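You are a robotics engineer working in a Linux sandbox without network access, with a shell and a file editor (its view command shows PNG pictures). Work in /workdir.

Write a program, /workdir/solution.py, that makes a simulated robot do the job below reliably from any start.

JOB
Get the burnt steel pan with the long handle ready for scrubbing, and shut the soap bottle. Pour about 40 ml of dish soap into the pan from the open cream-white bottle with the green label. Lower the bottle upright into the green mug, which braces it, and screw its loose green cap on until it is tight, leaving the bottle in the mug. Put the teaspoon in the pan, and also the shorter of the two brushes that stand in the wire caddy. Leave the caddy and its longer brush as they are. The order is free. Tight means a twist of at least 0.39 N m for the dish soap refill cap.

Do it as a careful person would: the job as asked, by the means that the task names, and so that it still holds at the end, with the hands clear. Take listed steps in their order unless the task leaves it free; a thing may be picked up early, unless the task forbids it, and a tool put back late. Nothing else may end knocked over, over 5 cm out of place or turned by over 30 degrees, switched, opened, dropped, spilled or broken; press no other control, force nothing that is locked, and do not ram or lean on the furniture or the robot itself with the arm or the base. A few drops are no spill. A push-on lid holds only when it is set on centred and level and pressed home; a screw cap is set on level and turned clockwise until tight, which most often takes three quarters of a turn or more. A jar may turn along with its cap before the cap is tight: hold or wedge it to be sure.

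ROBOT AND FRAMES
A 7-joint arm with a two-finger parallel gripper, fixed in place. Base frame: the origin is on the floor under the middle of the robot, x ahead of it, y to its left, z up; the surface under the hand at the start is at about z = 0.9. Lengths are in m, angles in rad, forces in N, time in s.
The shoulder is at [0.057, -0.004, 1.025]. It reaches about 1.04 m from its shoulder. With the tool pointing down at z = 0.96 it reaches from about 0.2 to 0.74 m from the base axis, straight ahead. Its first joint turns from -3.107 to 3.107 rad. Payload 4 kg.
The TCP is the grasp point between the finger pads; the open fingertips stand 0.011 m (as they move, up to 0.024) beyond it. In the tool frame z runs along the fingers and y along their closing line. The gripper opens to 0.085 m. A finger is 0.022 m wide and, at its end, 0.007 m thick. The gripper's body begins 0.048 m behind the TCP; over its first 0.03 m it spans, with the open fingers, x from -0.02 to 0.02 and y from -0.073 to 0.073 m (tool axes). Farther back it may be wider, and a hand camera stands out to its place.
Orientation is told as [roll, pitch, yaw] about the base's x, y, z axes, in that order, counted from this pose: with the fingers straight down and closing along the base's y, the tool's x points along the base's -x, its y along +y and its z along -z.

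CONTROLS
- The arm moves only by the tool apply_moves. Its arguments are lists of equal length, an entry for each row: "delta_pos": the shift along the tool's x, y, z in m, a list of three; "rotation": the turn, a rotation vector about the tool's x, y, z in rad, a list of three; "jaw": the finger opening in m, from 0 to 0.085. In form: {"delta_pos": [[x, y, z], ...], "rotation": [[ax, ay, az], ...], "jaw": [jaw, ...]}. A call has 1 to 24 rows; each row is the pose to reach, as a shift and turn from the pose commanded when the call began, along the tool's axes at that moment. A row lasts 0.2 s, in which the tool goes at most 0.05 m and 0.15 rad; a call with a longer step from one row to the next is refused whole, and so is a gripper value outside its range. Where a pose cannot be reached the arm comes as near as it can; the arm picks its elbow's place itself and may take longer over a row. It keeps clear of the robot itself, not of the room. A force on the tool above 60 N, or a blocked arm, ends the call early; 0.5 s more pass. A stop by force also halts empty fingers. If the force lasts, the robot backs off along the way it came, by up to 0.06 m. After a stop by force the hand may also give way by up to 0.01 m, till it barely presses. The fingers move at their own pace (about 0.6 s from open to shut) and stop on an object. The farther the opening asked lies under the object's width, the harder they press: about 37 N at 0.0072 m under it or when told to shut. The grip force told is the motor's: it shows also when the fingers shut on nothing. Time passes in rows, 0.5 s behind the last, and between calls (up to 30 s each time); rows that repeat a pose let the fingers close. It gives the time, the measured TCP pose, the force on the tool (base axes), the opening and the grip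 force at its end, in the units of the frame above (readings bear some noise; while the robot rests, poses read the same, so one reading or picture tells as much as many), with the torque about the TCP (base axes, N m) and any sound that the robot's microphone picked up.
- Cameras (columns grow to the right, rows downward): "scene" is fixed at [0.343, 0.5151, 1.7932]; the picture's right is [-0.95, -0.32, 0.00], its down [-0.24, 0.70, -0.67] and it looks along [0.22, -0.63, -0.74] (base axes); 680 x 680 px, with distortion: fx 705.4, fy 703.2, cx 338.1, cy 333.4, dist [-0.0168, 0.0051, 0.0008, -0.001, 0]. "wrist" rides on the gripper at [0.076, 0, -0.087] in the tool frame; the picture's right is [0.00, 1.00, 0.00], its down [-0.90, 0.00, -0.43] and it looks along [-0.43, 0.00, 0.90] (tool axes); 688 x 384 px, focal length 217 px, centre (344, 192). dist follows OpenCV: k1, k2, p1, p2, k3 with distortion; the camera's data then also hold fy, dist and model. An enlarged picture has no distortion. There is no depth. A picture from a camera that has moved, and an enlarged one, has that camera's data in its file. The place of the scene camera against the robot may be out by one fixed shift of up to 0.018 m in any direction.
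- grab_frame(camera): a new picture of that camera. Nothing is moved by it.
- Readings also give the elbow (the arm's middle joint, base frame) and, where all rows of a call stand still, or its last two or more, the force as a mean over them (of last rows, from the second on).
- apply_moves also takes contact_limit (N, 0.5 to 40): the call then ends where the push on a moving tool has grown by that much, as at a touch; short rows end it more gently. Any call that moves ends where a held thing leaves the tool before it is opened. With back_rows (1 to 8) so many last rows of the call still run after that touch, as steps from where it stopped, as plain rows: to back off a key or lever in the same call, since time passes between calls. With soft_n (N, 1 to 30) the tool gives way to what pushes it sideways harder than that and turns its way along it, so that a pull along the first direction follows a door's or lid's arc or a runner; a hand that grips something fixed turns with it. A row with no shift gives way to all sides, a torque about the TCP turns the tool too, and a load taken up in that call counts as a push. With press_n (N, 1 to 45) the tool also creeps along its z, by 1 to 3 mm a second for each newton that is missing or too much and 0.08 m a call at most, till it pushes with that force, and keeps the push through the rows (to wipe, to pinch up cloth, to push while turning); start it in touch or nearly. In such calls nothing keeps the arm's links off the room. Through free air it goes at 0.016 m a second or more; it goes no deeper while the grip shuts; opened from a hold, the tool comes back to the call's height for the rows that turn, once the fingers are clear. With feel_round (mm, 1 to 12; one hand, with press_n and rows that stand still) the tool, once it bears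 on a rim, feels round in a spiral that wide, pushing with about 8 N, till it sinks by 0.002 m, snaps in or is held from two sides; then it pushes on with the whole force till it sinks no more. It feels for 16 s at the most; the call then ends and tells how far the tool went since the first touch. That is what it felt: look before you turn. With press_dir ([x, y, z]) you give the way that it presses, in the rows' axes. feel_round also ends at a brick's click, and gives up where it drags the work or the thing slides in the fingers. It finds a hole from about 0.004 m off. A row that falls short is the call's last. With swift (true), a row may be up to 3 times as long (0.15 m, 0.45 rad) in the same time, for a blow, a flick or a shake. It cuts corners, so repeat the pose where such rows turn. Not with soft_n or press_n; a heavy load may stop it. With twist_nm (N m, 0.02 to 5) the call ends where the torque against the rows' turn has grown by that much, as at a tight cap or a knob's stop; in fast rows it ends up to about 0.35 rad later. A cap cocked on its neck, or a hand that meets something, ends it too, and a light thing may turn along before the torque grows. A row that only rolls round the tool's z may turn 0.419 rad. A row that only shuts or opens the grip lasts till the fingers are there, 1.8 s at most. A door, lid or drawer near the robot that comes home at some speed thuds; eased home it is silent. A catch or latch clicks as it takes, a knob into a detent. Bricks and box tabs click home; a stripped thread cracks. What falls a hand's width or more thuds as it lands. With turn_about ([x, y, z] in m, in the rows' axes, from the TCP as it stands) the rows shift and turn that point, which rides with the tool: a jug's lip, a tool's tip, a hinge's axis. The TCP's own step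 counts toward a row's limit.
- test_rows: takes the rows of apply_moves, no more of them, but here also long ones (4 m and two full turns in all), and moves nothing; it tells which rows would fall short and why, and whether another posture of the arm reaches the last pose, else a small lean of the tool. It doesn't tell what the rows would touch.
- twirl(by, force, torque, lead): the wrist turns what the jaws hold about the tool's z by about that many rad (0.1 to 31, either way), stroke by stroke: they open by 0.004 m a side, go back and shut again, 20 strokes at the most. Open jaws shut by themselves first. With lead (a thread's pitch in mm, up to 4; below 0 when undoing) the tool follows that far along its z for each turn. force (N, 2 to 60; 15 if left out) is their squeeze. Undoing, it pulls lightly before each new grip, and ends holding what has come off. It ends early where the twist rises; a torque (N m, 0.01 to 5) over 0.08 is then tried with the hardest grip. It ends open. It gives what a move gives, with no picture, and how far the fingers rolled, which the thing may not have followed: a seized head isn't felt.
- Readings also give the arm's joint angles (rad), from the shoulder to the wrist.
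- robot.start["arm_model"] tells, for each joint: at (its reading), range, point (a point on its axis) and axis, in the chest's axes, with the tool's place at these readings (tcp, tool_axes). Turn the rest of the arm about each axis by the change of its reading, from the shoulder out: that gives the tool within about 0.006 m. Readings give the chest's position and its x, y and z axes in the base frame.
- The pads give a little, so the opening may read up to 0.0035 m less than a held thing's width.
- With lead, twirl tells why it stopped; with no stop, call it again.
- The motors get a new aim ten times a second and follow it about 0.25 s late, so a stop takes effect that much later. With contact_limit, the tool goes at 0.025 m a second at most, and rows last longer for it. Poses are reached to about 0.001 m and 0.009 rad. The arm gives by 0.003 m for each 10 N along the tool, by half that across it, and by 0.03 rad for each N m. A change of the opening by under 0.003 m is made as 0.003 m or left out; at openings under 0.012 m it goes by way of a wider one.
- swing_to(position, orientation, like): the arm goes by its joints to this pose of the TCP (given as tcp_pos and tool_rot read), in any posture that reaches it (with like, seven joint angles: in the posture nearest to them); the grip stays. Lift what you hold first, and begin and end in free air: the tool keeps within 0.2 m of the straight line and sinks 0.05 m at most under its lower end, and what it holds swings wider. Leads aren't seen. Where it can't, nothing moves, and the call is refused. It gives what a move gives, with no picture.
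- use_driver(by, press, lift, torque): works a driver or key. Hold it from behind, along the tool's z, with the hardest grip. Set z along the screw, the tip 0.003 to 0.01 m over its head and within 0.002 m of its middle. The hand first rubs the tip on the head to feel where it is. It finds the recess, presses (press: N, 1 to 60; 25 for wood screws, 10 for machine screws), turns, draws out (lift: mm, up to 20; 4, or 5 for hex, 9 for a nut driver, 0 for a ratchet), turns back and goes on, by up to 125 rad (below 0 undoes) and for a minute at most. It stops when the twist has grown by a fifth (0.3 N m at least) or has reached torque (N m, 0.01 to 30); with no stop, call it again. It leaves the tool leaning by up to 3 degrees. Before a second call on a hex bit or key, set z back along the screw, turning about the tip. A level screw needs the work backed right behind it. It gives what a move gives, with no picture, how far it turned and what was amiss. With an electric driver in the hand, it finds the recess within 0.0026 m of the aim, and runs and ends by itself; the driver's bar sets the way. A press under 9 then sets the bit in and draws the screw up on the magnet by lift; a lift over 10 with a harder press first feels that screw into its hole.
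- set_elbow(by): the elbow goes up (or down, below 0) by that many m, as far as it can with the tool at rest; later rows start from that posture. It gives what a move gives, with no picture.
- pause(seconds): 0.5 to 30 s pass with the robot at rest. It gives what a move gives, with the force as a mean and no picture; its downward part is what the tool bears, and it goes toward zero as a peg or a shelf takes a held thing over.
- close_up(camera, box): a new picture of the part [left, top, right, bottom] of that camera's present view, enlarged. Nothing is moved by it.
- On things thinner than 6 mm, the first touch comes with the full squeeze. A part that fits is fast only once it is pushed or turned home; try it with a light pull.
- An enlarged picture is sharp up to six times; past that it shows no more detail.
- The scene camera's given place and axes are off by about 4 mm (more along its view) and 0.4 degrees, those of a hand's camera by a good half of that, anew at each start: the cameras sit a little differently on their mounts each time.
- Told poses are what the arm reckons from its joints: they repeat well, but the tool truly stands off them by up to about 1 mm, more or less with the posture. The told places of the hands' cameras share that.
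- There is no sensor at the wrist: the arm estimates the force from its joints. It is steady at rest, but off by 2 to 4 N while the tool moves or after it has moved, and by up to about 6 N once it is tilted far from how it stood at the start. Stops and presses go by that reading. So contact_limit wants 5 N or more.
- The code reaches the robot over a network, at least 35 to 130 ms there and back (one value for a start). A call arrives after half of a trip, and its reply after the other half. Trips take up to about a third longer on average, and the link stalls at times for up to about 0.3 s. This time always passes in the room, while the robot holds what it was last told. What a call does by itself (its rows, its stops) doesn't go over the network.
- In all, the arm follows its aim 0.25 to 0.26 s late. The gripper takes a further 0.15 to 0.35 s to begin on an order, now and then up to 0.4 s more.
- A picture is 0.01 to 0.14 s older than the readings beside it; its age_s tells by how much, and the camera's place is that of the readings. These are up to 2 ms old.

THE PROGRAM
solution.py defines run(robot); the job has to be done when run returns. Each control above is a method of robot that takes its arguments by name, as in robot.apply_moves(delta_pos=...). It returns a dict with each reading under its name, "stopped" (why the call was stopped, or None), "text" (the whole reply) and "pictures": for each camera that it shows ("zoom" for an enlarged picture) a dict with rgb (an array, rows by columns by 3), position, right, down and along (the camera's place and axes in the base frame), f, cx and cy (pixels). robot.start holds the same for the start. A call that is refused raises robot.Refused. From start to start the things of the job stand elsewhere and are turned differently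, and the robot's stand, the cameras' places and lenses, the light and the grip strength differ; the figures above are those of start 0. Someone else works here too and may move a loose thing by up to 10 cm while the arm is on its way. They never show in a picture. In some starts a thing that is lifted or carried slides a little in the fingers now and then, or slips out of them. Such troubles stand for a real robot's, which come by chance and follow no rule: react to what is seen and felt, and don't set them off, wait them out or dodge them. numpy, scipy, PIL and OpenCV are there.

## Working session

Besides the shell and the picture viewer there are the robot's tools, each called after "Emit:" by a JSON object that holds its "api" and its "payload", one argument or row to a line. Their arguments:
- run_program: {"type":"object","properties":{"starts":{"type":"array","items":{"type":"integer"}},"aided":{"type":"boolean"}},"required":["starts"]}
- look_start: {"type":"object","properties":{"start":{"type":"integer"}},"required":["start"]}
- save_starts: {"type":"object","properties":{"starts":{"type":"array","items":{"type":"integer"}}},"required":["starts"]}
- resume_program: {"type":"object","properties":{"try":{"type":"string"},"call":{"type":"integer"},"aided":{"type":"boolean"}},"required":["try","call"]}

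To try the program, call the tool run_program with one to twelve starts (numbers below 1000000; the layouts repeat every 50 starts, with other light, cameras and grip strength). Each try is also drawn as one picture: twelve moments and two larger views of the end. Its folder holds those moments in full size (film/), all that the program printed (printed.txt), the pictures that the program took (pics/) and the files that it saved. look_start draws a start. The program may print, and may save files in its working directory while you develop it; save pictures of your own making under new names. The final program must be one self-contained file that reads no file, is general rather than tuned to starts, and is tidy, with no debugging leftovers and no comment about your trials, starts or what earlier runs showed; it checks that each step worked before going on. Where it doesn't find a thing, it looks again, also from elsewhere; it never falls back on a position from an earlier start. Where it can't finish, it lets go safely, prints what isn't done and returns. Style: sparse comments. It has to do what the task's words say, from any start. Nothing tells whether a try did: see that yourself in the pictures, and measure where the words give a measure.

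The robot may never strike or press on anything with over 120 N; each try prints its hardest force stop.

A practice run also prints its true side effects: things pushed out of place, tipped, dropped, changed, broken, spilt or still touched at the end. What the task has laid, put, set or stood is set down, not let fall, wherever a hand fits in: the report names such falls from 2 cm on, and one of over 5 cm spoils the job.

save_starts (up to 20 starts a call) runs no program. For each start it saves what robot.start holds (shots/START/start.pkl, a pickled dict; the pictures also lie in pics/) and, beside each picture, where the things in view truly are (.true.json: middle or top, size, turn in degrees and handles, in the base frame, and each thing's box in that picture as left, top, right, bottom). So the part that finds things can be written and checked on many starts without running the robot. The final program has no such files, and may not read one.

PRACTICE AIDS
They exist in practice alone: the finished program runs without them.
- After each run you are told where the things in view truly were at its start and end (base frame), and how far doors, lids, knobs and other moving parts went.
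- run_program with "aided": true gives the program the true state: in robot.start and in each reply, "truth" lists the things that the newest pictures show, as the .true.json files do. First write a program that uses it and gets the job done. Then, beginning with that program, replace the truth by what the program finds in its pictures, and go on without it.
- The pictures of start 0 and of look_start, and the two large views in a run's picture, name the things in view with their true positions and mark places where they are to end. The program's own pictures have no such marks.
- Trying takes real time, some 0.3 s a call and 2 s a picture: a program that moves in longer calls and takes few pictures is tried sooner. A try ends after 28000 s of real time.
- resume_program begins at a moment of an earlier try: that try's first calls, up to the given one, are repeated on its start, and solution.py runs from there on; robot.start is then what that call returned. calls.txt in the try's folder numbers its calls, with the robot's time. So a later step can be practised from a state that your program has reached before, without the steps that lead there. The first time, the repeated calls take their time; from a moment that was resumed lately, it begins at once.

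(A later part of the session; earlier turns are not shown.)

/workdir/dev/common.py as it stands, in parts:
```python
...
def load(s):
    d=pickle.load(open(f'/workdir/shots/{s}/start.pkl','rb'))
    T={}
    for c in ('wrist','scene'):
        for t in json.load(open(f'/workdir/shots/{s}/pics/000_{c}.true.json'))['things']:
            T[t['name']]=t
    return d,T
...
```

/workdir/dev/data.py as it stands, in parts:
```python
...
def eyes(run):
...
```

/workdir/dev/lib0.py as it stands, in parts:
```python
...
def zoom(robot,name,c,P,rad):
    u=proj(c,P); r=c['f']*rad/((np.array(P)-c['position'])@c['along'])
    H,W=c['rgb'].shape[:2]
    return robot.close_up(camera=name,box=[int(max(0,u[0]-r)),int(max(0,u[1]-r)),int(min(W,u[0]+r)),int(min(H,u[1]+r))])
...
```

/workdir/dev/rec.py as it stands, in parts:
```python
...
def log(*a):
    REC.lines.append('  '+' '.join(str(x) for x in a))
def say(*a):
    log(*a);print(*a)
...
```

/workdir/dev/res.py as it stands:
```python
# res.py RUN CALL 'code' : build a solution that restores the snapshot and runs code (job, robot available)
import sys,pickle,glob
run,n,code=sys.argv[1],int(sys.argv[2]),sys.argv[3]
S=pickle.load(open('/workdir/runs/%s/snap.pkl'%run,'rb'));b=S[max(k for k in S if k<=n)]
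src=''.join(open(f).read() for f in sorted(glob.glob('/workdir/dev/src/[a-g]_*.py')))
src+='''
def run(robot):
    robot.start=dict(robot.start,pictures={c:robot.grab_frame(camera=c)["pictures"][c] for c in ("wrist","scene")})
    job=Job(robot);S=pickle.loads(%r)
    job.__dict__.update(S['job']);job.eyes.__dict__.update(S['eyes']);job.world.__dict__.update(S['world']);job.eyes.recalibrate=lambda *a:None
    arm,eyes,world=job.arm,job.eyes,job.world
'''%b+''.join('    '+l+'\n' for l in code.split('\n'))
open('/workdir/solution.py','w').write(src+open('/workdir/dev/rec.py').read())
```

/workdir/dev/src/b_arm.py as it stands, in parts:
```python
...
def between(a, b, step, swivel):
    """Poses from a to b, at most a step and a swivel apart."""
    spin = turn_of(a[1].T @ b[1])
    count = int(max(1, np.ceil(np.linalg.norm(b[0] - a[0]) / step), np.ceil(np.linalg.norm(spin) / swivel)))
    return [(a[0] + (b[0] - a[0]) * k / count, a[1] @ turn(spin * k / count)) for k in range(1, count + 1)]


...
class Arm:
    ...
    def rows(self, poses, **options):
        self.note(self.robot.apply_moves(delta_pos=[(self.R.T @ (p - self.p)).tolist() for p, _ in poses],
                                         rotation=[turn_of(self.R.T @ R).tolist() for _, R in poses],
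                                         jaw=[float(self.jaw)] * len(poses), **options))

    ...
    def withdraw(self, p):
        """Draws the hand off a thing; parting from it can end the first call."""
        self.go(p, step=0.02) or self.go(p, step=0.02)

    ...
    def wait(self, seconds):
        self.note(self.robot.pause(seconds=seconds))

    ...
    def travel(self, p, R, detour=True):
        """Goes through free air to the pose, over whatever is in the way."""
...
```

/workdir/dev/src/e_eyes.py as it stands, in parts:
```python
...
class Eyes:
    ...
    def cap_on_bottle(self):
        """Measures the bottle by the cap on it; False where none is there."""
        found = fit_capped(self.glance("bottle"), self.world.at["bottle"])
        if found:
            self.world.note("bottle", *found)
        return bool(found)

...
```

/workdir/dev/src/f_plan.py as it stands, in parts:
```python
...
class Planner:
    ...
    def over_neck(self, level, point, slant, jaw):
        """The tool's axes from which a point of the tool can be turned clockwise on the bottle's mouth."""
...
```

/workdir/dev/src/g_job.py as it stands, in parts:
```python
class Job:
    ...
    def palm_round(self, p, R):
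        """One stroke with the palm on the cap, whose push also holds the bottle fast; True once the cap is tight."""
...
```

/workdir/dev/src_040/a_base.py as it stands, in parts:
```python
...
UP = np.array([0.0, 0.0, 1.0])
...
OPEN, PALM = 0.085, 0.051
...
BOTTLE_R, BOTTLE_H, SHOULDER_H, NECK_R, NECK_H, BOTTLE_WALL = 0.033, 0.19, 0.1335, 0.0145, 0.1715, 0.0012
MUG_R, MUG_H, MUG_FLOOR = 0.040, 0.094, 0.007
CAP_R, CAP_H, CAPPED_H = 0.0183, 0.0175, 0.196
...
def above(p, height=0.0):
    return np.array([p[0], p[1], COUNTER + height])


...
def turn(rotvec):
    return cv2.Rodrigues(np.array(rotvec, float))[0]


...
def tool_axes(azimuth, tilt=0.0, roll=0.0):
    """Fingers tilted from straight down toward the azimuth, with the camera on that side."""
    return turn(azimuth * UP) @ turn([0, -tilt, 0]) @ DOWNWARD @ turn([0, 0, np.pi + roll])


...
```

Emit:
{"api": "run_program", "payload": {
  "starts": [560,567,571],
  "aided": true
}}

```text
start 560: the program ran to its end; ended at 480 s after 261 calls; force stops 0; side effects: none; picture: runs/043_start560/film.png
truly, at the start (base frame, m): dish soap refill bottle middle [0.631, -0.102, 0.995], turned -65.0 degrees; burnt milk pan middle [0.763, -0.125, 0.949], turned 90.0 degrees; used mug middle [0.248, -0.448, 0.947], turned 151.0 degrees; used teaspoon middle [0.456, -0.179, 0.907], turned 31.0 degrees; coconut fibre pot brush middle [0.763, 0.185, 1.004], turned 130.0 degrees; dish soap refill cap middle [0.48, -0.1, 0.909], turned -90.0 degrees; tap spout middle [0.673, 0.368, 1.193], turned to 0.0 degrees (shut 0.0, open 55.0)
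truly, at the end (base frame, m): dish soap refill bottle middle [0.263, -0.458, 1.002], turned -123.0 degrees; burnt milk pan middle [0.763, -0.125, 0.949], turned 90.0 degrees; used mug middle [0.247, -0.448, 0.947], turned 146.0 degrees; used teaspoon middle [0.767, -0.227, 0.946], turned 163.0 degrees; coconut fibre pot brush middle [0.773, -0.197, 0.957], turned 115.0 degrees; soap pump middle [0.791, 0.078, 1.051], slid to -0.0 (shut 0.0, open 0.011); pump collar middle [0.798, 0.077, 0.985], turned -91.0 degrees; soap dispenser middle [0.798, 0.077, 0.98], turned -91.0 degrees; wire hanging clip middle [0.746, 0.118, 0.935], turned -90.0 degrees; clip jaw middle [0.722, 0.117, 0.924], turned to -0.0 degrees (shut -20.0, open 24.0); greasy dinner plate middle [0.575, -0.47, 0.912], turned -90.0 degrees; wire sink caddy middle [0.805, 0.135, 0.958], turned -90.0 degrees; wooden dish brush middle [0.81, 0.191, 1.03], turned 145.0 degrees; striped knitted scrubber middle [0.729, 0.12, 0.86], its own corners [[0.726, 0.163, 0.813], [0.728, 0.088, 0.805], [0.735, 0.077, 0.906], [0.727, 0.151, 0.914]], 13% lying open; used teacup middle [0.8, -0.565, 0.931], turned -60.0 degrees
truly, parts that move: tap spout turns from 0 (shut) to 55 (open) degrees: 0 at the start, 0 to 0 on the way, 0 at the end; soap pump slides from 0 (shut) to 11 (open) mm: -0 at the start, -0 to -0 on the way, -0 at the end; cutlery unit drawer slides from 0 (shut) to 565 (open) mm: 0 at the start, 0 to 0 on the way, 0 at the end; clip jaw turns from -20 (shut) to 24 (open) degrees: -0 at the start, -0 to -0 on the way, -0 at the end; tap lever turns from 0 (shut) to 18 (open) degrees: 0 at the start, 0 to 0 on the way, 0 at the end; tap heat hub turns from 0 (shut) to 70 (open) degrees: -0 at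 the start, -0 to -0 on the way, -0 at the end
standing 295.1 0.0
dose -1 101 4.3 35 296.4 251.3 False
The soap step was broken off: the dose is not measured out.
standing 264.6 30.5
dose -1 56 3.5 7 272.9 258.3 True
hollow 0.28 None
cap on [ 0.8  0.5 -9.4] [-0.1 -0.  26.9]
twists [-0.13 -0.06 -0.07 -0.11  0.02  0.07  0.05] 10
twists [0.29 0.32 0.44 0.49 0.53 0.45 0.45] 18
JUMP 195 spoon/take_rod:spoon/close_in:spoon/feel/go spoon [0.456, -0.179, 0.907] [0.438, -0.248, 0.907] 5
The spoon step was broken off: the spoon was not where the hand went for it.
Soap poured: 44 ml. Twist on the cap: 0.49 N m.

start 567: the program ran to its end; ended at 569 s after 343 calls; force stops 0; side effects: none; picture: runs/043_start567/film.png
truly, at the start (base frame, m): dish soap refill bottle middle [0.631, -0.135, 0.995], turned -22.0 degrees; burnt milk pan middle [0.809, -0.237, 0.949], turned -83.0 degrees; used mug middle [0.378, -0.086, 0.947], turned 166.0 degrees; used teaspoon middle [0.548, -0.263, 0.907], turned -22.0 degrees; coconut fibre pot brush middle [0.763, 0.185, 1.004], turned 130.0 degrees; dish soap refill cap middle [0.48, -0.1, 0.909], turned -90.0 degrees; tap spout middle [0.673, 0.368, 1.193], turned to 0.0 degrees (shut 0.0, open 55.0)
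truly, at the end (base frame, m): dish soap refill bottle middle [0.397, -0.09, 1.002], turned -32.0 degrees; burnt milk pan middle [0.809, -0.237, 0.949], turned -83.0 degrees; used mug middle [0.38, -0.084, 0.947], turned 159.0 degrees; used teaspoon middle [0.809, -0.183, 0.943], turned 6.0 degrees; coconut fibre pot brush middle [0.815, -0.151, 0.963], turned 101.0 degrees; soap pump middle [0.791, 0.077, 1.051], slid to -0.0 (shut 0.0, open 0.011); pump collar middle [0.798, 0.077, 0.985], turned -91.0 degrees; soap dispenser middle [0.798, 0.077, 0.98], turned -91.0 degrees; wooden dish brush middle [0.81, 0.191, 1.03], turned 145.0 degrees; wire hanging clip middle [0.747, 0.118, 0.935], turned -90.0 degrees; clip jaw middle [0.723, 0.117, 0.924], turned to -0.0 degrees (shut -20.0, open 24.0); wire sink caddy middle [0.805, 0.134, 0.958], turned -90.0 degrees; dish soap refill cap middle [0.397, -0.09, 1.092], turned 73.0 degrees; striped knitted scrubber middle [0.729, 0.12, 0.86], its own corners [[0.726, 0.163, 0.813], [0.727, 0.087, 0.805], [0.735, 0.077, 0.906], [0.727, 0.151, 0.915]], 14% lying open; wooden chopping board middle [0.881, 0.26, 1.093], turned -90.0 degrees
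truly, parts that move: tap spout turns from 0 (shut) to 55 (open) degrees: 0 at the start, 0 to 0 on the way, 0 at the end; soap pump slides from 0 (shut) to 11 (open) mm: -0 at the start, -0 to -0 on the way, -0 at the end; clip jaw turns from -20 (shut) to 24 (open) degrees: -0 at the start, -0 to -0 on the way, -0 at the end; tap lever turns from 0 (shut) to 18 (open) degrees: 0 at the start, 0 to 0 on the way, 0 at the end; tap heat hub turns from 0 (shut) to 70 (open) degrees: -0 at the start, -0 to -0 on the way, -0 at the end
standing 297.0 0.0
dose 1 102 4.1 34 296.4 260.8 False
The soap step was broken off: the dose is not measured out.
standing 267.8 29.2
dose 1 55 4.5 9 268.4 257.0 True
hollow 0.29 None
cap on [-0.3 -0.4 -9.6] [ 1.  -0.  22.3]
The cap step was broken off: row 1 steps farther than a row can; nothing moved.
hollow 0.31 None
cap on [-0.8  0.5 -9.4] [-0.1 -0.  26.9]
twists [ 0.02  0.03 -0.04 -0.02 -0.02  0.19  0.01] 10
twists [0.32 0.23 0.44 0.39 0.55 0.74 0.55] 18
JUMP 234 spoon/take_rod:spoon/close_in:spoon/feel/go spoon [0.548, -0.263, 0.907] [0.472, -0.272, 0.907] 18
The spoon step was broken off: the spoon was not where the hand went for it.
The spoon step was broken off: the spoon did not come up with the hand.
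Soap poured: 40 ml. Twist on the cap: 0.43 N m.

start 571: the program ran to its end; ended at 495 s after 300 calls; force stops 0; side effects: none; picture: runs/043_start571/film.png
truly, at the start (base frame, m): dish soap refill bottle middle [0.587, -0.08, 0.995], turned 134.0 degrees; burnt milk pan middle [0.776, -0.163, 0.949], turned 109.0 degrees; used mug middle [0.219, -0.243, 0.947], turned -101.0 degrees; used teaspoon middle [0.511, -0.196, 0.907], turned -178.0 degrees; coconut fibre pot brush middle [0.763, 0.185, 1.004], turned 130.0 degrees; dish soap refill cap middle [0.48, -0.1, 0.909], turned -90.0 degrees; tap spout middle [0.673, 0.368, 1.193], turned to 0.0 degrees (shut 0.0, open 55.0); soap pump middle [0.791, 0.076, 1.051], slid to -0.0 (shut 0.0, open 0.011)
truly, at the end (base frame, m): dish soap refill bottle middle [0.222, -0.226, 1.002], turned 93.0 degrees; burnt milk pan middle [0.776, -0.163, 0.949], turned 109.0 degrees; used mug middle [0.219, -0.243, 0.947], turned -102.0 degrees; used teaspoon middle [0.799, -0.259, 0.944], turned 162.0 degrees; coconut fibre pot brush middle [0.81, -0.232, 0.957], turned 112.0 degrees; soap pump middle [0.791, 0.077, 1.051], slid to -0.0 (shut 0.0, open 0.011); pump collar middle [0.798, 0.077, 0.985], turned -91.0 degrees; soap dispenser middle [0.798, 0.077, 0.98], turned -91.0 degrees; greasy dinner plate middle [0.575, -0.47, 0.912], turned -90.0 degrees; used teacup middle [0.8, -0.565, 0.931], turned -60.0 degrees; wire hanging clip middle [0.746, 0.117, 0.935], turned -90.0 degrees; clip jaw middle [0.722, 0.117, 0.924], turned to -0.0 degrees (shut -20.0, open 24.0); wire sink caddy middle [0.805, 0.135, 0.958], turned -90.0 degrees; wooden dish brush middle [0.81, 0.191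, 1.03], turned 145.0 degrees
truly, parts that move: tap spout turns from 0 (shut) to 55 (open) degrees: 0 at the start, 0 to 0 on the way, 0 at the end; soap pump slides from 0 (shut) to 11 (open) mm: -0 at the start, -0 to -0 on the way, -0 at the end; cutlery unit drawer slides from 0 (shut) to 565 (open) mm: 0 at the start, 0 to 0 on the way, 0 at the end; clip jaw turns from -20 (shut) to 24 (open) degrees: -0 at the start, -0 to -0 on the way, -0 at the end; tap lever turns from 0 (shut) to 18 (open) degrees: 0 at the start, 0 to 0 on the way, 0 at the end; tap heat hub turns from 0 (shut) to 70 (open) degrees: -0 at the start, -0 to -0 on the way, -0 at the end
standing 295.1 0.0
dose -1 104 3.7 34 293.9 246.8 False
The soap step was broken off: the dose is not measured out.
standing 259.6 35.6
dose -1 31 4.7 2 256.4 255.1 False
The soap step was broken off: the dose is not measured out.
standing 256.4 38.8
hollow 0.32 None
cap on [-0.1  0.1 -9.5] [ 0.7 -0.  27.2]
twists [0.29 0.21 0.38 0.21 0.23 0.11 0.28] 18
twists [0.25 0.36 0.25 0.68 0.71 0.68 0.71] 25
Soap poured: 39 ml. Twist on the cap: 0.63 N m.
```

```bash
cd /workdir; cat > dev/tws.py <<'EOF'
import sys,re,glob
import numpy as np
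for d in sorted(sum([glob.glob('/workdir/runs/%s*/log.txt'%a) for a in sys.argv[2:]],[])):
    b=c=m=None;o=[]
    for l in open(d):
        for k,y in re.findall(r'(bottle|cap|mug)\[[^]]*\] y(-?\d+)',l):
            if k=='bottle': b=int(y)
            elif k=='cap': c=int(y)
            else: m=int(y)
        if l.startswith('  twist '):
            n=[float(x) for x in re.findall(r'-?\d+\.?\d*(?:e[-+]\d+)?',l)]
            o.append((b,c,m,*n))
    if not o: continue
    o=np.array(o,float);N=int(sys.argv[1])
    if N: 
        print(d[14:26]);print('\n'.join(' rel%d b%d m%d T(%.2f %.2f %.2f) F(%.0f %.0f %.0f) d(%.1f %.1f %.1f)'%((r[1]-r[0])%360,r[0],*r[2:]) for r in o[-N:]))
    else:
        w=lambda x:(x+180)%360-180
        L=o[-5:]
        print(d[14:26],'n',len(o),'free %.2f±%.2f'%(np.median(o[:8,5]),o[:8,5].std()),'end %.2f±%.2f'%(L[:,5].mean(),L[:,5].std()),'F %.0f'%L[:,8].mean(),'Fxy',L[:,6:8].mean(0).round(),'last5 dcap %d dbot %d dmug %d'%tuple(w(o[-1,[1,0,2]]-o[-6,[1,0,2]])),'all dbot %d'%w(o[-1,0]-o[0,0]))
EOF
python3 dev/tws.py 0 037 040 043; awk '{print $1,$2,$4}' runs/042_start560/calls.txt | sed -n 85,175p | tr '\n' ';' | sed 's/apply_moves/m/g'
```

```text
037_start325 n 18 free -0.00±0.07 end 0.51±0.08 F 54 Fxy [-4.  0.] last5 dcap -39 dbot -38 dmug -2 all dbot -52
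037_start326 n 18 free 0.04±0.05 end 0.55±0.12 F 54 Fxy [-2.  1.] last5 dcap -40 dbot -36 dmug -2 all dbot -43
037_start327 n 18 free 0.15±0.07 end 0.54±0.03 F 53 Fxy [-1.  1.] last5 dcap -40 dbot -40 dmug -2 all dbot -46
037_start329 n 20 free 0.00±0.07 end 0.39±0.09 F 54 Fxy [ 0. -5.] last5 dcap -39 dbot -31 dmug -3 all dbot -53
037_start332 n 19 free 0.12±0.12 end 0.58±0.09 F 53 Fxy [-2.  1.] last5 dcap -40 dbot -37 dmug -2 all dbot -44
037_start334 n 18 free 0.08±0.08 end 0.49±0.09 F 54 Fxy [ 0. -2.] last5 dcap -40 dbot -35 dmug -2 all dbot -45
037_start336 n 18 free 0.09±0.08 end 0.53±0.06 F 55 Fxy [-3. -2.] last5 dcap -40 dbot -39 dmug -4 all dbot -43
037_start338 n 19 free -0.07±0.05 end 0.38±0.11 F 54 Fxy [-1.  1.] last5 dcap -39 dbot -39 dmug -2 all dbot -54
037_start339 n 18 free 0.08±0.07 end 0.54±0.11 F 54 Fxy [-2. -0.] last5 dcap -39 dbot -37 dmug -2 all dbot -44
040_start432 n 18 free 0.10±0.04 end 0.60±0.05 F 54 Fxy [-2. -2.] last5 dcap -39 dbot -38 dmug -2 all dbot -47
040_start441 n 25 free -0.01±0.05 end 0.44±0.05 F 55 Fxy [-2. -2.] last5 dcap -39 dbot -39 dmug -1 all dbot -101
040_start442 n 18 free 0.08±0.04 end 0.56±0.04 F 54 Fxy [-5. -2.] last5 dcap -40 dbot -38 dmug -2 all dbot -44
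040_start443 n 19 free 0.15±0.08 end 0.50±0.07 F 55 Fxy [-3.  2.] last5 dcap -40 dbot -39 dmug -2 all dbot -43
040_start444 n 19 free 0.15±0.08 end 0.59±0.08 F 54 Fxy [-3.  0.] last5 dcap -40 dbot -35 dmug -1 all dbot -37
040_start445 n 18 free 0.10±0.07 end 0.69±0.07 F 53 Fxy [2. 3.] last5 dcap -40 dbot -35 dmug -1 all dbot -38
040_start446 n 19 free 0.13±0.07 end 0.51±0.05 F 54 Fxy [-1.  1.] last5 dcap -40 dbot -38 dmug -1 all dbot -45
040_start447 n 18 free -0.04±0.07 end 0.47±0.10 F 54 Fxy [-1. -2.] last5 dcap -39 dbot -37 dmug -2 all dbot -44
040_start448 n 18 free 0.11±0.04 end 0.55±0.06 F 54 Fxy [-5.  0.] last5 dcap -40 dbot -38 dmug -3 all dbot -44
040_start449 n 18 free -0.03±0.11 end 0.37±0.07 F 54 Fxy [1. 5.] last5 dcap -39 dbot -39 dmug -3 all dbot -46
043_start560 n 18 free -0.04±0.06 end 0.47±0.03 F 53 Fxy [-0.  2.] last5 dcap -40 dbot -37 dmug -2 all dbot -45
043_start567 n 18 free 0.01±0.04 end 0.53±0.12 F 54 Fxy [-4. -2.] last5 dcap -39 dbot -33 dmug -4 all dbot -39
043_start571 n 25 free 0.30±0.08 end 0.61±0.18 F 54 Fxy [-3.  2.] last5 dcap -40 dbot -21 dmug -1 all dbot -22
85 168.1 close_up;86 168.4 close_up;87 171.4 m;88 171.5 close_up;89 171.6 close_up;90 173.3 m;91 178.3 swing_to;92 178.4 close_up;93 181.5 m;94 181.6 close_up;95 183.6 m;96 183.7 close_up;97 185.1 m;98 189.9 m;99 190.0 close_up;100 191.4 m;101 195.0 m;102 196.0 m;103 196.2 close_up;104 197.4 m;105 203.0 m;106 207.8 m;107 209.6 m;108 211.1 m;109 211.9 m;110 213.3 m;111 216.8 m;112 219.8 m;113 219.9 close_up;114 225.2 m;115 226.0 m;116 226.8 m;117 228.7 m;118 230.9 m;119 232.3 m;120 233.7 m;121 235.2 m;122 236.6 m;123 238.0 m;124 239.4 m;125 240.8 m;126 242.3 m;127 243.7 m;128 245.1 m;129 247.1 m;130 248.1 m;131 251.5 m;132 254.6 m;133 254.7 close_up;134 260.0 m;135 260.8 m;136 262.9 m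;137 265.1 m;138 266.5 m;139 268.0 m;140 269.0 m;141 270.0 m;142 271.0 m;143 272.0 m;144 273.1 m;145 274.1 m;146 275.1 m;147 276.1 m;148 277.1 m;149 278.1 m;150 279.1 m;151 280.1 m;152 281.1 m;153 282.1 m;154 283.1 m;155 284.2 m;156 286.2 m;157 287.2 m;158 290.6 m;159 293.6 m;160 293.7 close_up;161 299.0 m;162 299.8 m;163 300.6 m;164 302.7 m;165 304.9 m;166 305.9 m;167 307.1 m;168 308.1 m;169 309.1 m;170 310.2 m;171 311.2 m;172 312.2 m;173 313.2 m;174 314.3 m;175 315.3 m;
```

```bash
cd /workdir/dev; grep -n "STEP" ../runs/043_start560/log.txt; python3 tws.py 25 043_start571; cat > ex_air.txt <<'EOF'
global TIGHT
TIGHT=9
R=job.plan.over_neck(tool_axes(0.0), np.array([0.0, 0.0, CAPPED_H - BOTTLE_H - PALM]), 0.0, OPEN)
def air():
    arm.travel(world.at["bottle"] + (CAPPED_H + 0.07) * UP, R);out=[];p=arm.p
    for k in range(1,21):
        arm.rows(between((arm.p,arm.R),(p,turn(-0.14*k*UP)@R),0.01,0.08));out.append(arm.torque[2])
    say('air',np.round(out,2).tolist(),round(np.mean(out),3))
    o=[]
    for k in range(3): arm.wait(0.5);o.append(arm.torque[2])
    say('rest',np.round(o,2).tolist())
def stroke():
    arm.travel(world.at["bottle"] + (CAPPED_H + 0.07) * UP, R);eyes.cap_on_bottle();job.twists=[]
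    job.palm_round(world.at["bottle"] + (CAPPED_H - PALM) * UP, R)
    say('stroke',np.round(job.twists,2).tolist(),round(np.mean(job.twists[-15:]),3))
    arm.withdraw(above(arm.p, MUG_FLOOR + CAPPED_H + 0.07))
air();stroke();stroke();air();stroke()
EOF
python3 res.py 043_start560 $(grep "STEP cap" ../runs/043_start560/log.txt | head -1 | awk '{print $3}') "$(cat ex_air.txt)"
```

```text
2:  STEP survey 0
55:  STEP soap 32
124:  STEP soap 75
195:  STEP cap 119
298:  STEP spoon 184
324:  STEP spoon 200
373:  STEP brush 231
413:  STEP let_go 260
043_start571
 rel23 b116 m-100 T(0.17 -0.38 0.27) F(-4 4 51) d(0.9 -1.6 1.0)
 rel15 b116 m-100 T(0.26 -0.22 0.43) F(-3 2 52) d(0.7 -1.4 0.9)
 rel7 b116 m-100 T(0.18 -0.20 0.23) F(-4 3 53) d(0.9 -1.6 0.9)
 rel359 b116 m-100 T(-0.05 -0.17 0.27) F(-4 3 55) d(0.9 -1.6 0.8)
 rel351 b116 m-100 T(-0.10 -0.07 0.34) F(-2 3 53) d(0.6 -1.3 0.7)
 rel343 b116 m-100 T(0.03 -0.03 0.33) F(-3 3 54) d(0.8 -1.4 0.6)
 rel335 b116 m-101 T(-0.19 -0.14 0.38) F(-2 3 55) d(0.5 -1.3 0.5)
 rel327 b116 m-101 T(0.20 -0.30 0.16) F(-2 2 52) d(0.5 -0.8 0.5)
 rel319 b116 m-101 T(0.07 -0.02 0.27) F(-1 2 54) d(0.6 -0.8 0.4)
 rel311 b116 m-101 T(0.05 -0.12 0.33) F(-2 0 54) d(0.9 -0.5 0.3)
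 rel303 b116 m-101 T(0.12 -0.10 0.22) F(-2 1 54) d(0.7 -0.6 0.2)
 rel296 b115 m-101 T(0.34 -0.15 0.29) F(-2 0 52) d(0.7 -0.6 0.1)
 rel288 b115 m-101 T(0.18 -0.09 0.21) F(-0 -0 56) d(0.4 -0.4 0.0)
 rel280 b115 m-101 T(0.17 -0.19 0.38) F(-0 -0 53) d(0.3 -0.4 -0.1)
 rel272 b115 m-101 T(0.24 0.01 0.21) F(-1 0 56) d(0.3 -0.6 -0.2)
 rel264 b115 m-101 T(0.10 -0.35 0.23) F(-1 0 54) d(0.3 -0.4 -0.3)
 rel248 b115 m-101 T(0.08 -0.25 0.11) F(-1 -0 53) d(0.4 -0.2 -0.4)
 rel240 b115 m-101 T(0.42 -0.34 0.28) F(-1 -1 53) d(0.4 -0.2 -0.5)
 rel231 b115 m-101 T(0.14 -0.25 0.25) F(-4 5 50) d(1.0 -2.3 -0.5)
 rel224 b115 m-101 T(0.01 -0.19 0.36) F(-4 4 52) d(1.4 -2.1 -0.6)
 rel217 b114 m-101 T(0.25 -0.26 0.25) F(-3 3 54) d(1.2 -2.1 -0.8)
 rel210 b113 m-101 T(0.06 -0.20 0.68) F(-3 3 54) d(1.2 -1.9 -0.8)
 rel206 b109 m-102 T(0.41 -0.16 0.71) F(-2 1 53) d(1.1 -1.5 -0.7)
 rel207 b100 m-102 T(0.39 -0.04 0.68) F(-2 1 53) d(1.0 -1.3 -0.7)
 rel205 b94 m-102 T(0.10 -0.20 0.71) F(-2 1 54) d(0.8 -1.4 -0.7)
```

Emit:
{"api": "resume_program", "payload": {
  "try": "042_start560",
  "call": 113,
  "aided": true
}}

```text
start 560: the program ran to its end; ended at 320 s after 73 calls; force stops 0; side effects: none; picture: runs/044_start560/film.png
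truly, at the start (base frame, m): dish soap refill bottle middle [0.631, -0.102, 0.995], turned -65.0 degrees; burnt milk pan middle [0.763, -0.125, 0.949], turned 90.0 degrees; used mug middle [0.248, -0.448, 0.947], turned 151.0 degrees; used teaspoon middle [0.456, -0.179, 0.907], turned 31.0 degrees; coconut fibre pot brush middle [0.763, 0.185, 1.004], turned 130.0 degrees; dish soap refill cap middle [0.48, -0.1, 0.909], turned -90.0 degrees; tap spout middle [0.673, 0.368, 1.193], turned to 0.0 degrees (shut 0.0, open 55.0)
truly, at the end (base frame, m): dish soap refill bottle middle [0.63, -0.102, 0.995], turned -64.0 degrees; burnt milk pan middle [0.763, -0.125, 0.949], turned 90.0 degrees; used mug middle [0.248, -0.448, 0.947], turned 151.0 degrees; used teaspoon middle [0.456, -0.179, 0.907], turned 31.0 degrees; coconut fibre pot brush middle [0.764, 0.188, 1.003], turned 130.0 degrees; dish soap refill cap middle [0.262, -0.457, 0.916], turned 171.0 degrees; used cereal bowl middle [0.32, -0.69, 0.934], turned -90.0 degrees; greasy dinner plate middle [0.575, -0.47, 0.912], turned -90.0 degrees; cutlery unit drawer middle [0.448, -0.38, 0.777], slid to 0.0 (shut 0.0, open 0.565)
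truly, parts that move: tap spout turns from 0 (shut) to 55 (open) degrees: 0 at the start, 0 to 0 on the way, 0 at the end; soap pump slides from 0 (shut) to 11 (open) mm: -0 at the start, -0 to -0 on the way, -0 at the end; cutlery unit drawer slides from 0 (shut) to 565 (open) mm: 0 at the start, 0 to 0 on the way, 0 at the end; clip jaw turns from -20 (shut) to 24 (open) degrees: -0 at the start, -0 to -0 on the way, -0 at the end; tap lever turns from 0 (shut) to 18 (open) degrees: 0 at the start, 0 to 0 on the way, 0 at the end; tap heat hub turns from 0 (shut) to 70 (open) degrees: -0 at the start, -0 to -0 on the way, -0 at the end
air [-0.07, 0.03, -0.04, -0.01, 0.0, -0.04, -0.02, -0.1, -0.05, 0.11, -0.02, -0.06, -0.11, -0.14, -0.16, -0.22, -0.03, 0.08, 0.04, -0.12] -0.046
rest [-0.13, -0.12, -0.12]
  return _methods._mean(a, axis=axis, dtype=dtype,
  ret = ret.dtype.type(ret / rcount)
stroke [] nan
stroke [] nan
air [-0.03, -0.03, -0.02, 0.06, 0.13, 0.08, -0.01, -0.02, -0.04, 0.01, -0.06, 0.0, -0.03, -0.05, -0.16, -0.11, -0.1, -0.1, -0.14, -0.09] -0.036
rest [-0.08, -0.08, -0.08]
stroke [] nan
```

```bash
cd /workdir; for d in runs/037_* runs/040_* runs/043_*; do echo -n "${d#runs/}: "; python3 dev/tws.py 30 ${d#runs/} | grep -o "[-0-9.]*)$" | tr -d ')' | awk '{printf "%d ", $1*10}'; echo; done; grep -A3 "stand_in_mug" runs/043_start571/log.txt | grep "foot\|held" | head -20; grep -B6 -A6 REFUSED runs/043_start567/log.txt | cut -c1-210
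```

```text
037_start325: 8 5 0 -1 -3 -3 -5 -5 -7 -9 -10 -12 -15 -15 -15 -15 -15 -15 
037_start326: 22 20 19 17 15 13 12 8 7 5 6 4 5 5 5 5 5 4 
037_start327: 14 12 12 11 9 7 5 4 3 1 -2 -4 -4 -4 -4 -2 -2 -2 
037_start329: 15 13 10 8 8 7 3 1 -1 -2 -4 -6 -6 -6 -6 -5 -5 -5 -6 -6 
037_start330: 
037_start332: 16 13 11 10 8 6 4 3 2 1 -2 -1 -3 -3 -3 -3 -3 -4 -4 
037_start334: 14 12 12 10 8 5 4 2 0 -1 -5 -6 -5 -5 -5 -6 -6 -7 
037_start336: 15 13 11 9 10 9 5 3 3 1 -1 -3 -4 -4 -4 -5 -5 -5 
037_start338: 14 12 13 8 6 5 3 2 0 -2 -2 -3 -4 -4 -7 -6 -6 -4 -4 
037_start339: 16 13 12 10 8 6 4 2 1 1 -1 -3 -5 -5 -5 -5 -5 -5 
040_start432: 21 18 18 16 14 10 8 8 6 5 4 2 2 0 0 0 1 1 
040_start441: 16 14 10 8 8 5 4 3 1 -1 -1 -3 -5 -5 -5 -5 -5 -5 -4 -4 -4 -4 -4 -4 -5 
040_start442: 16 15 13 11 8 6 4 3 2 0 -1 -2 -3 -3 -3 -3 -3 -4 
040_start443: 14 16 13 9 9 9 7 2 1 2 0 -3 -5 -4 -6 -6 -6 -6 -6 
040_start444: 13 11 12 7 7 6 4 1 -1 -2 -4 -2 -3 -5 -6 -5 -5 -5 -8 
040_start445: 16 14 13 12 11 9 8 8 6 4 3 1 -2 -3 -2 -2 -4 -4 
040_start446: 18 16 13 11 11 7 6 4 2 0 -2 -3 -5 -5 -5 -5 -5 -5 -5 
040_start447: 21 20 18 16 12 10 9 7 5 3 2 0 1 1 0 0 0 1 
040_start448: 16 15 13 10 8 6 4 2 1 0 -2 -4 -2 -1 -1 -3 -3 -3 
040_start449: 15 13 12 11 10 8 7 2 1 -1 -2 -5 -4 -1 -2 -1 -2 -2 
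043_start560: 16 14 12 10 9 5 3 2 0 -2 -3 -5 -5 -4 -4 -4 -3 -3 
043_start567: 11 9 7 5 5 3 2 -1 -3 -4 -4 -5 -7 -8 -8 -8 -8 -8 
043_start571: 10 9 9 8 7 6 5 5 4 3 2 1 0 -1 -2 -3 -4 -5 -5 -6 -8 -8 -7 -7 -7 
68 0.0 close_up soap/stand_in_mug/regard_bottle/held_mouth/close_up pNone w0.0000 FNone   bottle[0.222, -0.223, 1.118] y115 t0
  held [-0.3 -0.5  0.6]
  foot [ 0.2215 -0.2254  0.907 ]
112 0.0 close_up soap/stand_in_mug/regard_bottle/held_mouth/close_up pNone w0.0000 FNone   bottle[0.222, -0.224, 1.116] y117 t1
  held [-5.  -0.   1.9]
  foot [ 0.222  -0.2248  0.9076]
  STEP survey 0
1 9.1 swing_to survey/sweep/travel/swing p[0.3094, -0.0174, 1.2798] w0.0853 F[1.9, 0.1, 0.3]   
2 0.0 grab_frame survey/sweep/frame pNone w0.0000 FNone   
3 11.6 swing_to survey/sweep/travel/swing p[0.4009, 0.1168, 1.2799] w0.0853 F[1.9, 2.1, 0.8]   
4 0.0 grab_frame survey/sweep/frame pNone w0.0000 FNone   
5 15.2 swing_to survey/sweep/travel/swing p[0.3826, -0.0484, 1.2801] w0.0853 F[2.1, 0.5, 0.3]   
6 REFUSED swing_to it found no way there; nothing moved
6 REFUSED swing_to it found no way there; nothing moved
6 16.8 swing_to survey/sweep/travel/swing/swing/swing p[0.3798, -0.0794, 1.2684] w0.0853 F[0.6, -0.4, 1.6]   
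7 REFUSED swing_to it found no way there; nothing moved
7 18.3 apply_moves survey/sweep/travel/go p[0.3521, -0.2103, 1.2806] w0.0853 F[3.6, 0.5, 0.7]   
8 0.0 grab_frame survey/sweep/frame pNone w0.0000 FNone   
9 20.8 apply_moves survey/sweep/travel/move p[0.4142, -0.2256, 1.2794] w0.0853 F[0.5, 1.2, 1.5]   
10 0.0 grab_frame survey/sweep/frame pNone w0.0000 FNone   
11 REFUSED swing_to it found no way there; nothing moved
11 22.7 swing_to survey/sweep/travel/swing/swing p[0.289, -0.2427, 1.299] w0.0853 F[1.3, 1.3, -0.2]   
12 REFUSED swing_to it found no way there; nothing moved
12 REFUSED swing_to it found no way there; nothing moved
12 25.2 apply_moves survey/sweep/travel/go p[0.2021, -0.2057, 1.2804] w0.0853 F[0.7, 0.0, -0.1]   
13 0.0 grab_frame survey/sweep/frame pNone w0.0000 FNone   
14 0.0 grab_frame survey/frame pNone w0.0000 FNone   
  locate bottle (array([ 0.63400652, -0.13119588,  0.9       ]), np.float64(0.0), np.float64(0.542201295634738))
  locate mug (array([ 0.39400652, -0.09119588,  0.9       ]), np.float64(0.0), np.float64(0.6332852893639549))
  locate pan (array([ 0.80400652, -0.16119588,  0.9       ]), np.float64(4.817108735504349), np.float64(0.6987179483512764))
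  locate cap (array([ 0.48400652, -0.10119588,  0.9       ]), np.float64(0.0), np.float64(0.8695652172022685))
  locate spoon (array([ 0.54900652, -0.26319588,  0.9       ]), np.float64(5.8643062867009474), np.float32(0.5363193))
15 46.6 swing_to survey/sweep/travel/swing p[0.3213, -0.0329, 1.2805] w0.0853 F[1.1, 0.4, 1.6]   
16 REFUSED swing_to it found no way there; nothing moved
16 48.8 swing_to survey/sweep/travel/swing/swing p[0.3676, 0.0408, 1.2681] w0.0853 F[2.1, -1.6, 2.0]   
17 REFUSED swing_to it found no way there; nothing moved
17 50.3 swing_to survey/sweep/travel/swing/swing/swing p[0.389, 0.067, 1.2712] w0.0853 F[-0.1, -0.5, 0.4]   
18 REFUSED swing_to it found no way there; nothing moved
18 51.3 apply_moves survey/sweep/travel/go p[0.4104, 0.0816, 1.2801] w0.0853 F[2.9, -0.9, 0.9]   
19 0.0 grab_frame survey/sweep/frame pNone w0.0000 FNone   
20 53.9 swing_to survey/sweep/travel/swing p[0.316, 0.2532, 1.2801] w0.0853 F[0.1, -0.4, 0.1]   
21 0.0 grab_frame survey/sweep/frame pNone w0.0000 FNone   
  locate caddy (array([ 0.57400652, -0.08119588,  0.9       ]), np.float64(0.0), np.float64(0.5505247931595253))
22 REFUSED swing_to it found no way there; nothing moved
22 57.7 swing_to survey/spot_caddy/from_afar/travel/swing/swing p[0.4104, 0.0848, 1.2645] w0.0853 F[1.8, 1.2, 0.9]   long[0.81, 0.19, 1.03] y146 t6
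23 REFUSED swing_to it found no way there; nothing moved
23 REFUSED swing_to it found no way there; nothing moved
23 59.6 apply_moves survey/spot_caddy/from_afar/travel/go p[0.4035, -0.1081, 1.2594] w0.0853 F[3.1, 0.1, -0.1]   
24 0.0 close_up survey/spot_caddy/from_afar/close_up pNone w0.0000 FNone   
25 64.8 swing_to survey/spot_caddy/from_afar/travel/swing p[0.2963, -0.2721, 1.2597] w0.0853 F[3.3, 1.1, 0.4]   
26 0.0 close_up survey/spot_caddy/from_afar/close_up pNone w0.0000 FNone   
  locate caddy (array([0.58400652, 0.01880412, 0.9       ]), np.float64(0.0), np.float64(0.3650552016073831))
  tuft 0.59
  stem 0.27
  locate caddy (array([0.75400652, 0.19880412, 0.9       ]), np.float64(0.0), np.float64(0.44533292558878923))
27 REFUSED swing_to it found no way there; nothing moved
27 REFUSED swing_to it found no way there; nothing moved
27 68.7 swing_to survey/spot_caddy/from_afar/travel/swing/swing/swing p[0.3616, -0.2039, 1.2579] w0.0853 F[2.1, -0.2, 0.8]   
28 REFUSED swing_to it found no way there; nothing moved
28 71.1 apply_moves survey/spot_caddy/from_afar/travel/go p[0.4177, 0.046, 1.2597] w0.0853 F[1.4, -0.5, 0.9]   
29 0.0 close_up survey/spot_caddy/from_afar/close_up pNone w0.0000 FNone   
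30 73.8 apply_moves survey/spot_caddy/from_afar/travel/move p[0.3882, -0.1471, 1.2605] w0.0853 F[2.3, 0.5, 0.9]   
31 0.0 close_up survey/spot_caddy/from_afar/close_up pNone w0.0000 FNone   
  locate caddy (array([0.76400652, 0.20880412, 0.9       ]), np.float64(0.0), np.float64(0.5735692087690624))
  tuft 0.71
--
  measure cap (array([ 0.48232018, -0.10429027,  0.9       ]), None)
137 254.1 apply_moves cap/set_cap/clasp:cap/grip p[0.484, -0.1073, 0.9249] w0.0355 F[1.6, 0.9, 1.8]   cap[0.479, -0.101, 0.909] y-92 t1
138 0.0 close_up cap/set_cap/held_cap/close_up pNone w0.0000 FNone   
  held cap [ 3.2  -0.07] 0.79
139 255.6 apply_moves cap/set_cap/lift p[0.4968, -0.122, 0.971] w0.0355 F[0.2, 0.4, -0.8]   cap[0.492, -0.116, 0.955] y-92 t1
140 258.8 apply_moves cap/set_cap/travel/move p[0.4963, -0.1216, 1.1993] w0.0355 F[1.8, 0.9, 0.8]   cap[0.496, -0.117, 1.185] y-94 t19
141 REFUSED swing_to it found no way there; nothing moved
141 262.1 swing_to cap/set_cap/travel/swing/swing p[0.4418, -0.0998, 1.1905] w0.0355 F[1.7, 1.0, -1.6]   cap[0.439, -0.1, 1.176] y-35 t18
142 265.4 swing_to cap/set_cap/travel/swing/swing p[0.3941, -0.1038, 1.1998] w0.0355 F[0.9, -0.2, -0.5]   cap[0.392, -0.108, 1.189] y25 t6
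143 266.3 apply_moves cap/set_cap/travel/move p[0.393, -0.1039, 1.1777] w0.0355 F[1.0, 1.4, -0.8]   cap[0.391, -0.108, 1.167] y25 t6
144 0.0 close_up cap/set_cap/check:bottle/glance:bottle/close_up pNone w0.0000 FNone   
  score 0.98
  measure bottle (array([ 0.39716536, -0.0939377 ,  0.907     ]), None)
--
147 272.4 apply_moves cap/set_cap/slip_on/move p[0.4002, -0.0843, 1.13] w0.0355 F[-1.0, 0.7, -1.1]   cap[0.398, -0.088, 1.119] y25 t6
148 0.0 close_up cap/set_cap/slip_on/held_cap/close_up pNone w0.0000 FNone   
  held cap [1.14 0.86] 0.4
149 273.8 apply_moves cap/set_cap/slip_on/move p[0.403, -0.0778, 1.1271] w0.0355 F[-0.3, 1.6, 0.0]   cap[0.4, -0.085, 1.118] y25 t10
150 279.1 apply_moves cap/set_cap/slip_on p[0.3994, -0.087, 1.1083] w0.0355 F[1.1, -0.9, 0.4] stopped in row 24: the force on the tool changed by as much as was ask  bottle[0.397, -0.091, 1.002] y9 t1 cap[0.397
  cap on [-0.3 -0.4 -9.6] [ 1.  -0.  22.3]
151 REFUSED apply_moves row 1 steps farther than a row can; nothing moved
  TROUBLE cap row 1 steps farther than a row can; nothing moved stopped in row 24: the force on the tool changed by as much 
151 280.8 pause let_go/wait p[0.3995, -0.087, 1.1083] w0.0355 F[1.1, -0.5, -0.1]   
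152 283.7 apply_moves let_go/put_down/travel/move p[0.6347, -0.1304, 1.1988] w0.0355 F[0.5, -0.5, -0.6]   bottle[0.396, -0.092, 1.002] y9 t0 cap[0.636, -0.135, 1.189] y30 t18
153 285.9 apply_moves let_go/put_down/travel/move p[0.6339, -0.1313, 0.9859] w0.0355 F[0.3, -0.6, -1.7]   cap[0.632, -0.135, 0.975] y27 t6
154 289.1 apply_moves let_go/put_down/feel/go p[0.6342, -0.1313, 0.9249] w0.0355 F[0.5, 0.6, 1.4]   cap[0.633, -0.135, 0.915] y27 t5
155 290.4 apply_moves let_go/put_down/release/grip p[0.634, -0.1311, 0.9236] w0.0520 F[0.6, 0.5, -1.8]   cap[0.633, -0.136, 0.909] y27 t0
--
304 532.7 apply_moves brush/draw_brush/feel/go p[0.7578, 0.1793, 1.002] w0.0375 F[0.3, -0.5, 1.6]   
305 534.2 apply_moves brush/draw_brush/grip p[0.7576, 0.1795, 1.0023] w0.0235 F[0.2, -0.4, 1.6]   
306 535.6 apply_moves brush/draw_brush/clasp:brush/grip p[0.7573, 0.1794, 1.0033] w0.0165 F[1.3, -1.0, 0.8]   brush[0.763, 0.185, 1.004] y129 t4 wire[0.805, 0.134, 0.958] y-90 t1
307 540.2 apply_moves brush/draw_brush/lift p[0.7311, 0.1872, 1.0877] w0.0165 F[3.3, 0.7, 0.5]   brush[0.736, 0.193, 1.088] y129 t7 long[0.81, 0.191, 1.03] y145 t7
308 542.0 apply_moves brush/draw_brush/move p[0.6307, 0.1873, 1.1073] w0.0165 F[3.8, 0.7, -0.7]   brush[0.636, 0.192, 1.108] y129 t7
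309 544.5 apply_moves brush/lay/travel/move p[0.6317, 0.1873, 1.2609] w0.0165 F[2.8, -1.9, 0.5]   brush[0.637, 0.192, 1.26] y129 t6
310 REFUSED swing_to it found no way there; nothing moved
310 548.9 swing_to brush/lay/travel/swing/swing p[0.761, 0.1816, 1.2913] w0.0165 F[1.5, 1.2, 1.0]   brush[0.764, 0.189, 1.291] y142 t6
311 551.9 swing_to brush/lay/travel/swing/swing p[0.7613, -0.145, 1.2605] w0.0165 F[2.0, -0.4, 0.8]   brush[0.766, -0.139, 1.258] y112 t32
312 553.9 apply_moves brush/lay/travel/move p[0.8101, -0.153, 1.0628] w0.0165 F[2.9, 1.2, -0.2]   brush[0.815, -0.147, 1.059] y105 t49
313 0.0 grab_frame brush/lay/moved:pan/frame pNone w0.0000 FNone   brush[0.814, -0.147, 1.059] y105 t49
  moved 0.98 0.98 [0. 0. 0.] 0.93 0.46
314 557.2 apply_moves brush/lay/feel/go p[0.8098, -0.1546, 0.9977] w0.0165 F[2.8, 0.3, 0.7]   brush[0.814, -0.148, 0.994] y105 t49
```

View /workdir/runs/042_start571/film.png

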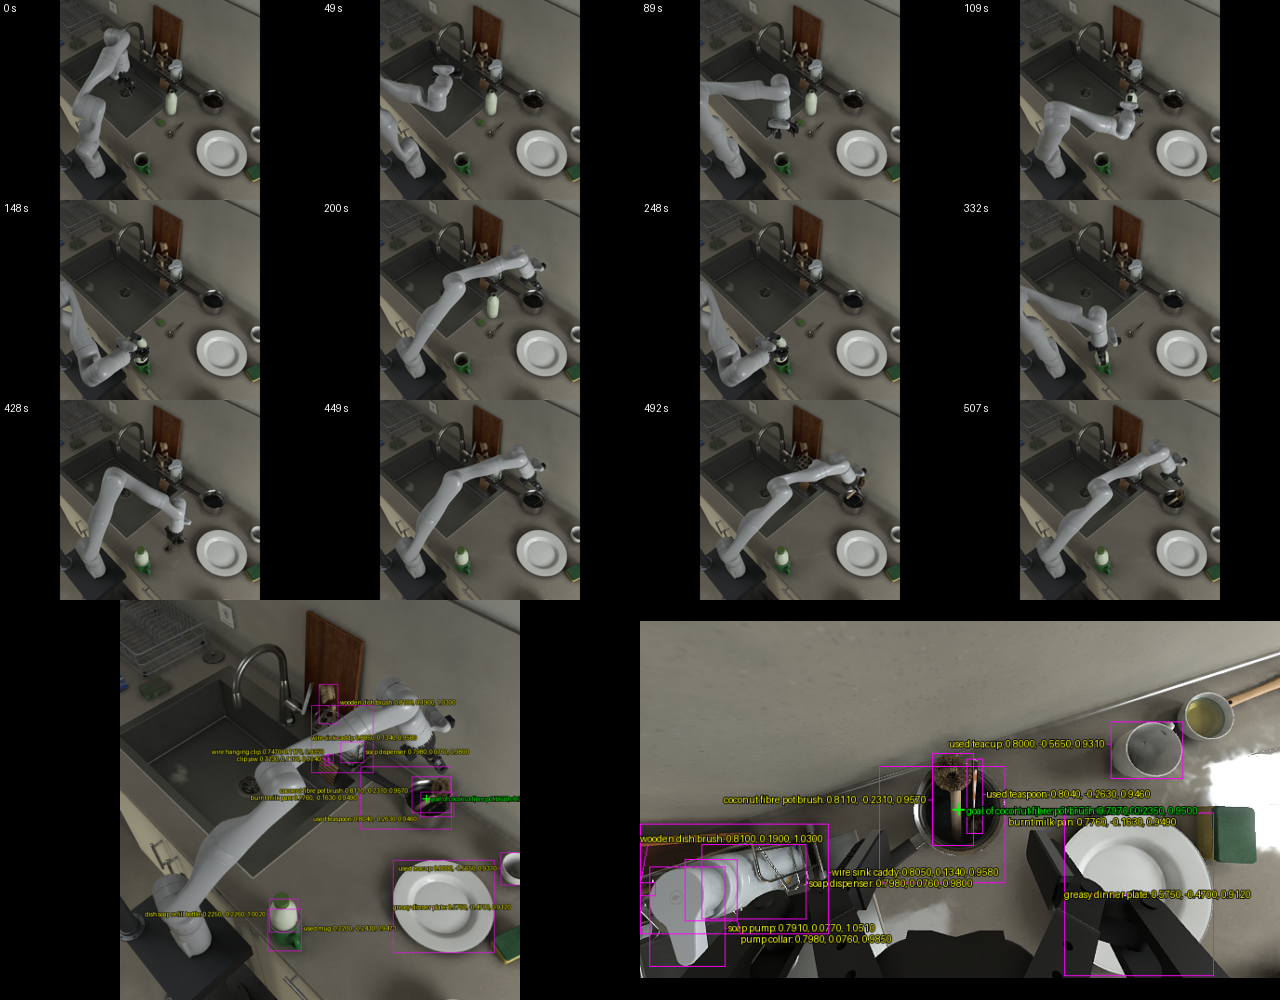

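```bash
cd /workdir; awk '$2>128 && $2<255 {printf "%s %s %s(%.1f); ", $1,$2,$4,$2-p} {p=$2}' runs/042_start571/calls.txt | sed 's/apply_moves/m/g; s/close_up/c/g; s/grab_frame/g/g'; echo; python3 - <<'EOF'
import glob,json,numpy as np,sys
from PIL import Image,ImageDraw
js=[j for j in sorted(glob.glob('/workdir/runs/042_start571/pics/*zoom.json')) if 45<int(j.split('/')[-1][:3])<150]
print(len(js))
W=170;out=Image.new('RGB',(W*8,W*((len(js)+7)//8)))
for i,j in enumerate(js):
    d=json.load(open(j));im=Image.open(j[:-4]+'png').convert('RGB');w,h=im.size
    out.paste(im.crop(((w-h)//2,0,(w+h)//2,h)).resize((W,W)),(i%8*W,i//8*W));ImageDraw.Draw(out).text((i%8*W+2,i//8*W+2),j[-13:-10]+'\n%.3f %.3f %.3f'%tuple(d['position']),fill='red')
out.save('/workdir/view/a.png')
EOF
```

```text
58 129.9 m(4.4); 59 130.0 g(0.1); 60 131.2 m(1.2); 61 131.9 m(0.7); 62 136.8 m(4.9); 63 139.5 m(2.7); 64 141.1 pause(1.6); 65 141.1 c(0.0); 66 147.5 m(6.4); 67 147.6 g(0.1); 68 147.7 c(0.1); 69 148.6 m(0.9); 70 149.4 m(0.8); 71 150.1 m(0.7); 72 151.6 m(1.5); 73 152.6 m(1.0); 74 152.6 c(0.0); 75 153.6 m(1.0); 76 155.1 m(1.5); 77 156.1 m(1.0); 78 156.1 c(0.0); 79 157.1 m(1.0); 80 158.5 m(1.4); 81 159.4 m(0.9); 82 159.5 c(0.1); 83 160.5 m(1.0); 84 161.2 m(0.7); 85 162.7 m(1.5); 86 163.6 m(0.9); 87 163.6 c(0.0); 88 165.3 m(1.7); 89 166.1 m(0.8); 90 166.8 m(0.7); 91 168.2 m(1.4); 92 169.2 m(1.0); 93 169.2 c(0.0); 94 170.9 m(1.7); 95 171.6 m(0.7); 96 173.3 m(1.7); 97 174.2 m(0.9); 98 174.3 c(0.1); 99 175.2 m(0.9); 100 175.9 m(0.7); 101 177.3 m(1.4); 102 178.0 m(0.7); 103 179.6 pause(1.6); 104 185.7 m(6.1); 105 189.0 m(3.3); 106 192.1 m(3.1); 107 193.5 m(1.4); 108 195.0 m(1.5); 109 196.4 m(1.4); 110 199.9 m(3.5); 111 199.9 c(0.0); 112 200.0 g(0.1); 113 204.1 m(4.1); 114 204.2 c(0.1); 115 204.3 g(0.1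); 116 207.0 m(2.7); 117 207.8 m(0.8); 118 207.8 c(0.0); 119 211.1 m(3.3); 120 211.2 c(0.1); 121 213.1 m(1.9); 122 213.1 c(0.0); 123 215.0 m(1.9); 124 215.0 c(0.0); 125 216.9 m(1.9); 126 216.9 c(0.0); 127 218.9 m(2.0); 128 218.9 c(0.0); 129 221.4 m(2.5); 130 226.8 m(5.4); 131 226.9 c(0.1); 132 230.9 m(4.0); 133 231.0 g(0.1); 134 232.2 m(1.2); 135 233.1 m(0.9); 136 238.4 m(5.3); 137 240.9 m(2.5); 138 242.5 pause(1.6); 139 242.5 c(0.0); 140 248.2 m(5.7); 141 248.2 g(0.0); 142 248.3 c(0.1); 143 249.3 m(1.0); 144 254.2 m(4.9); 
23
```

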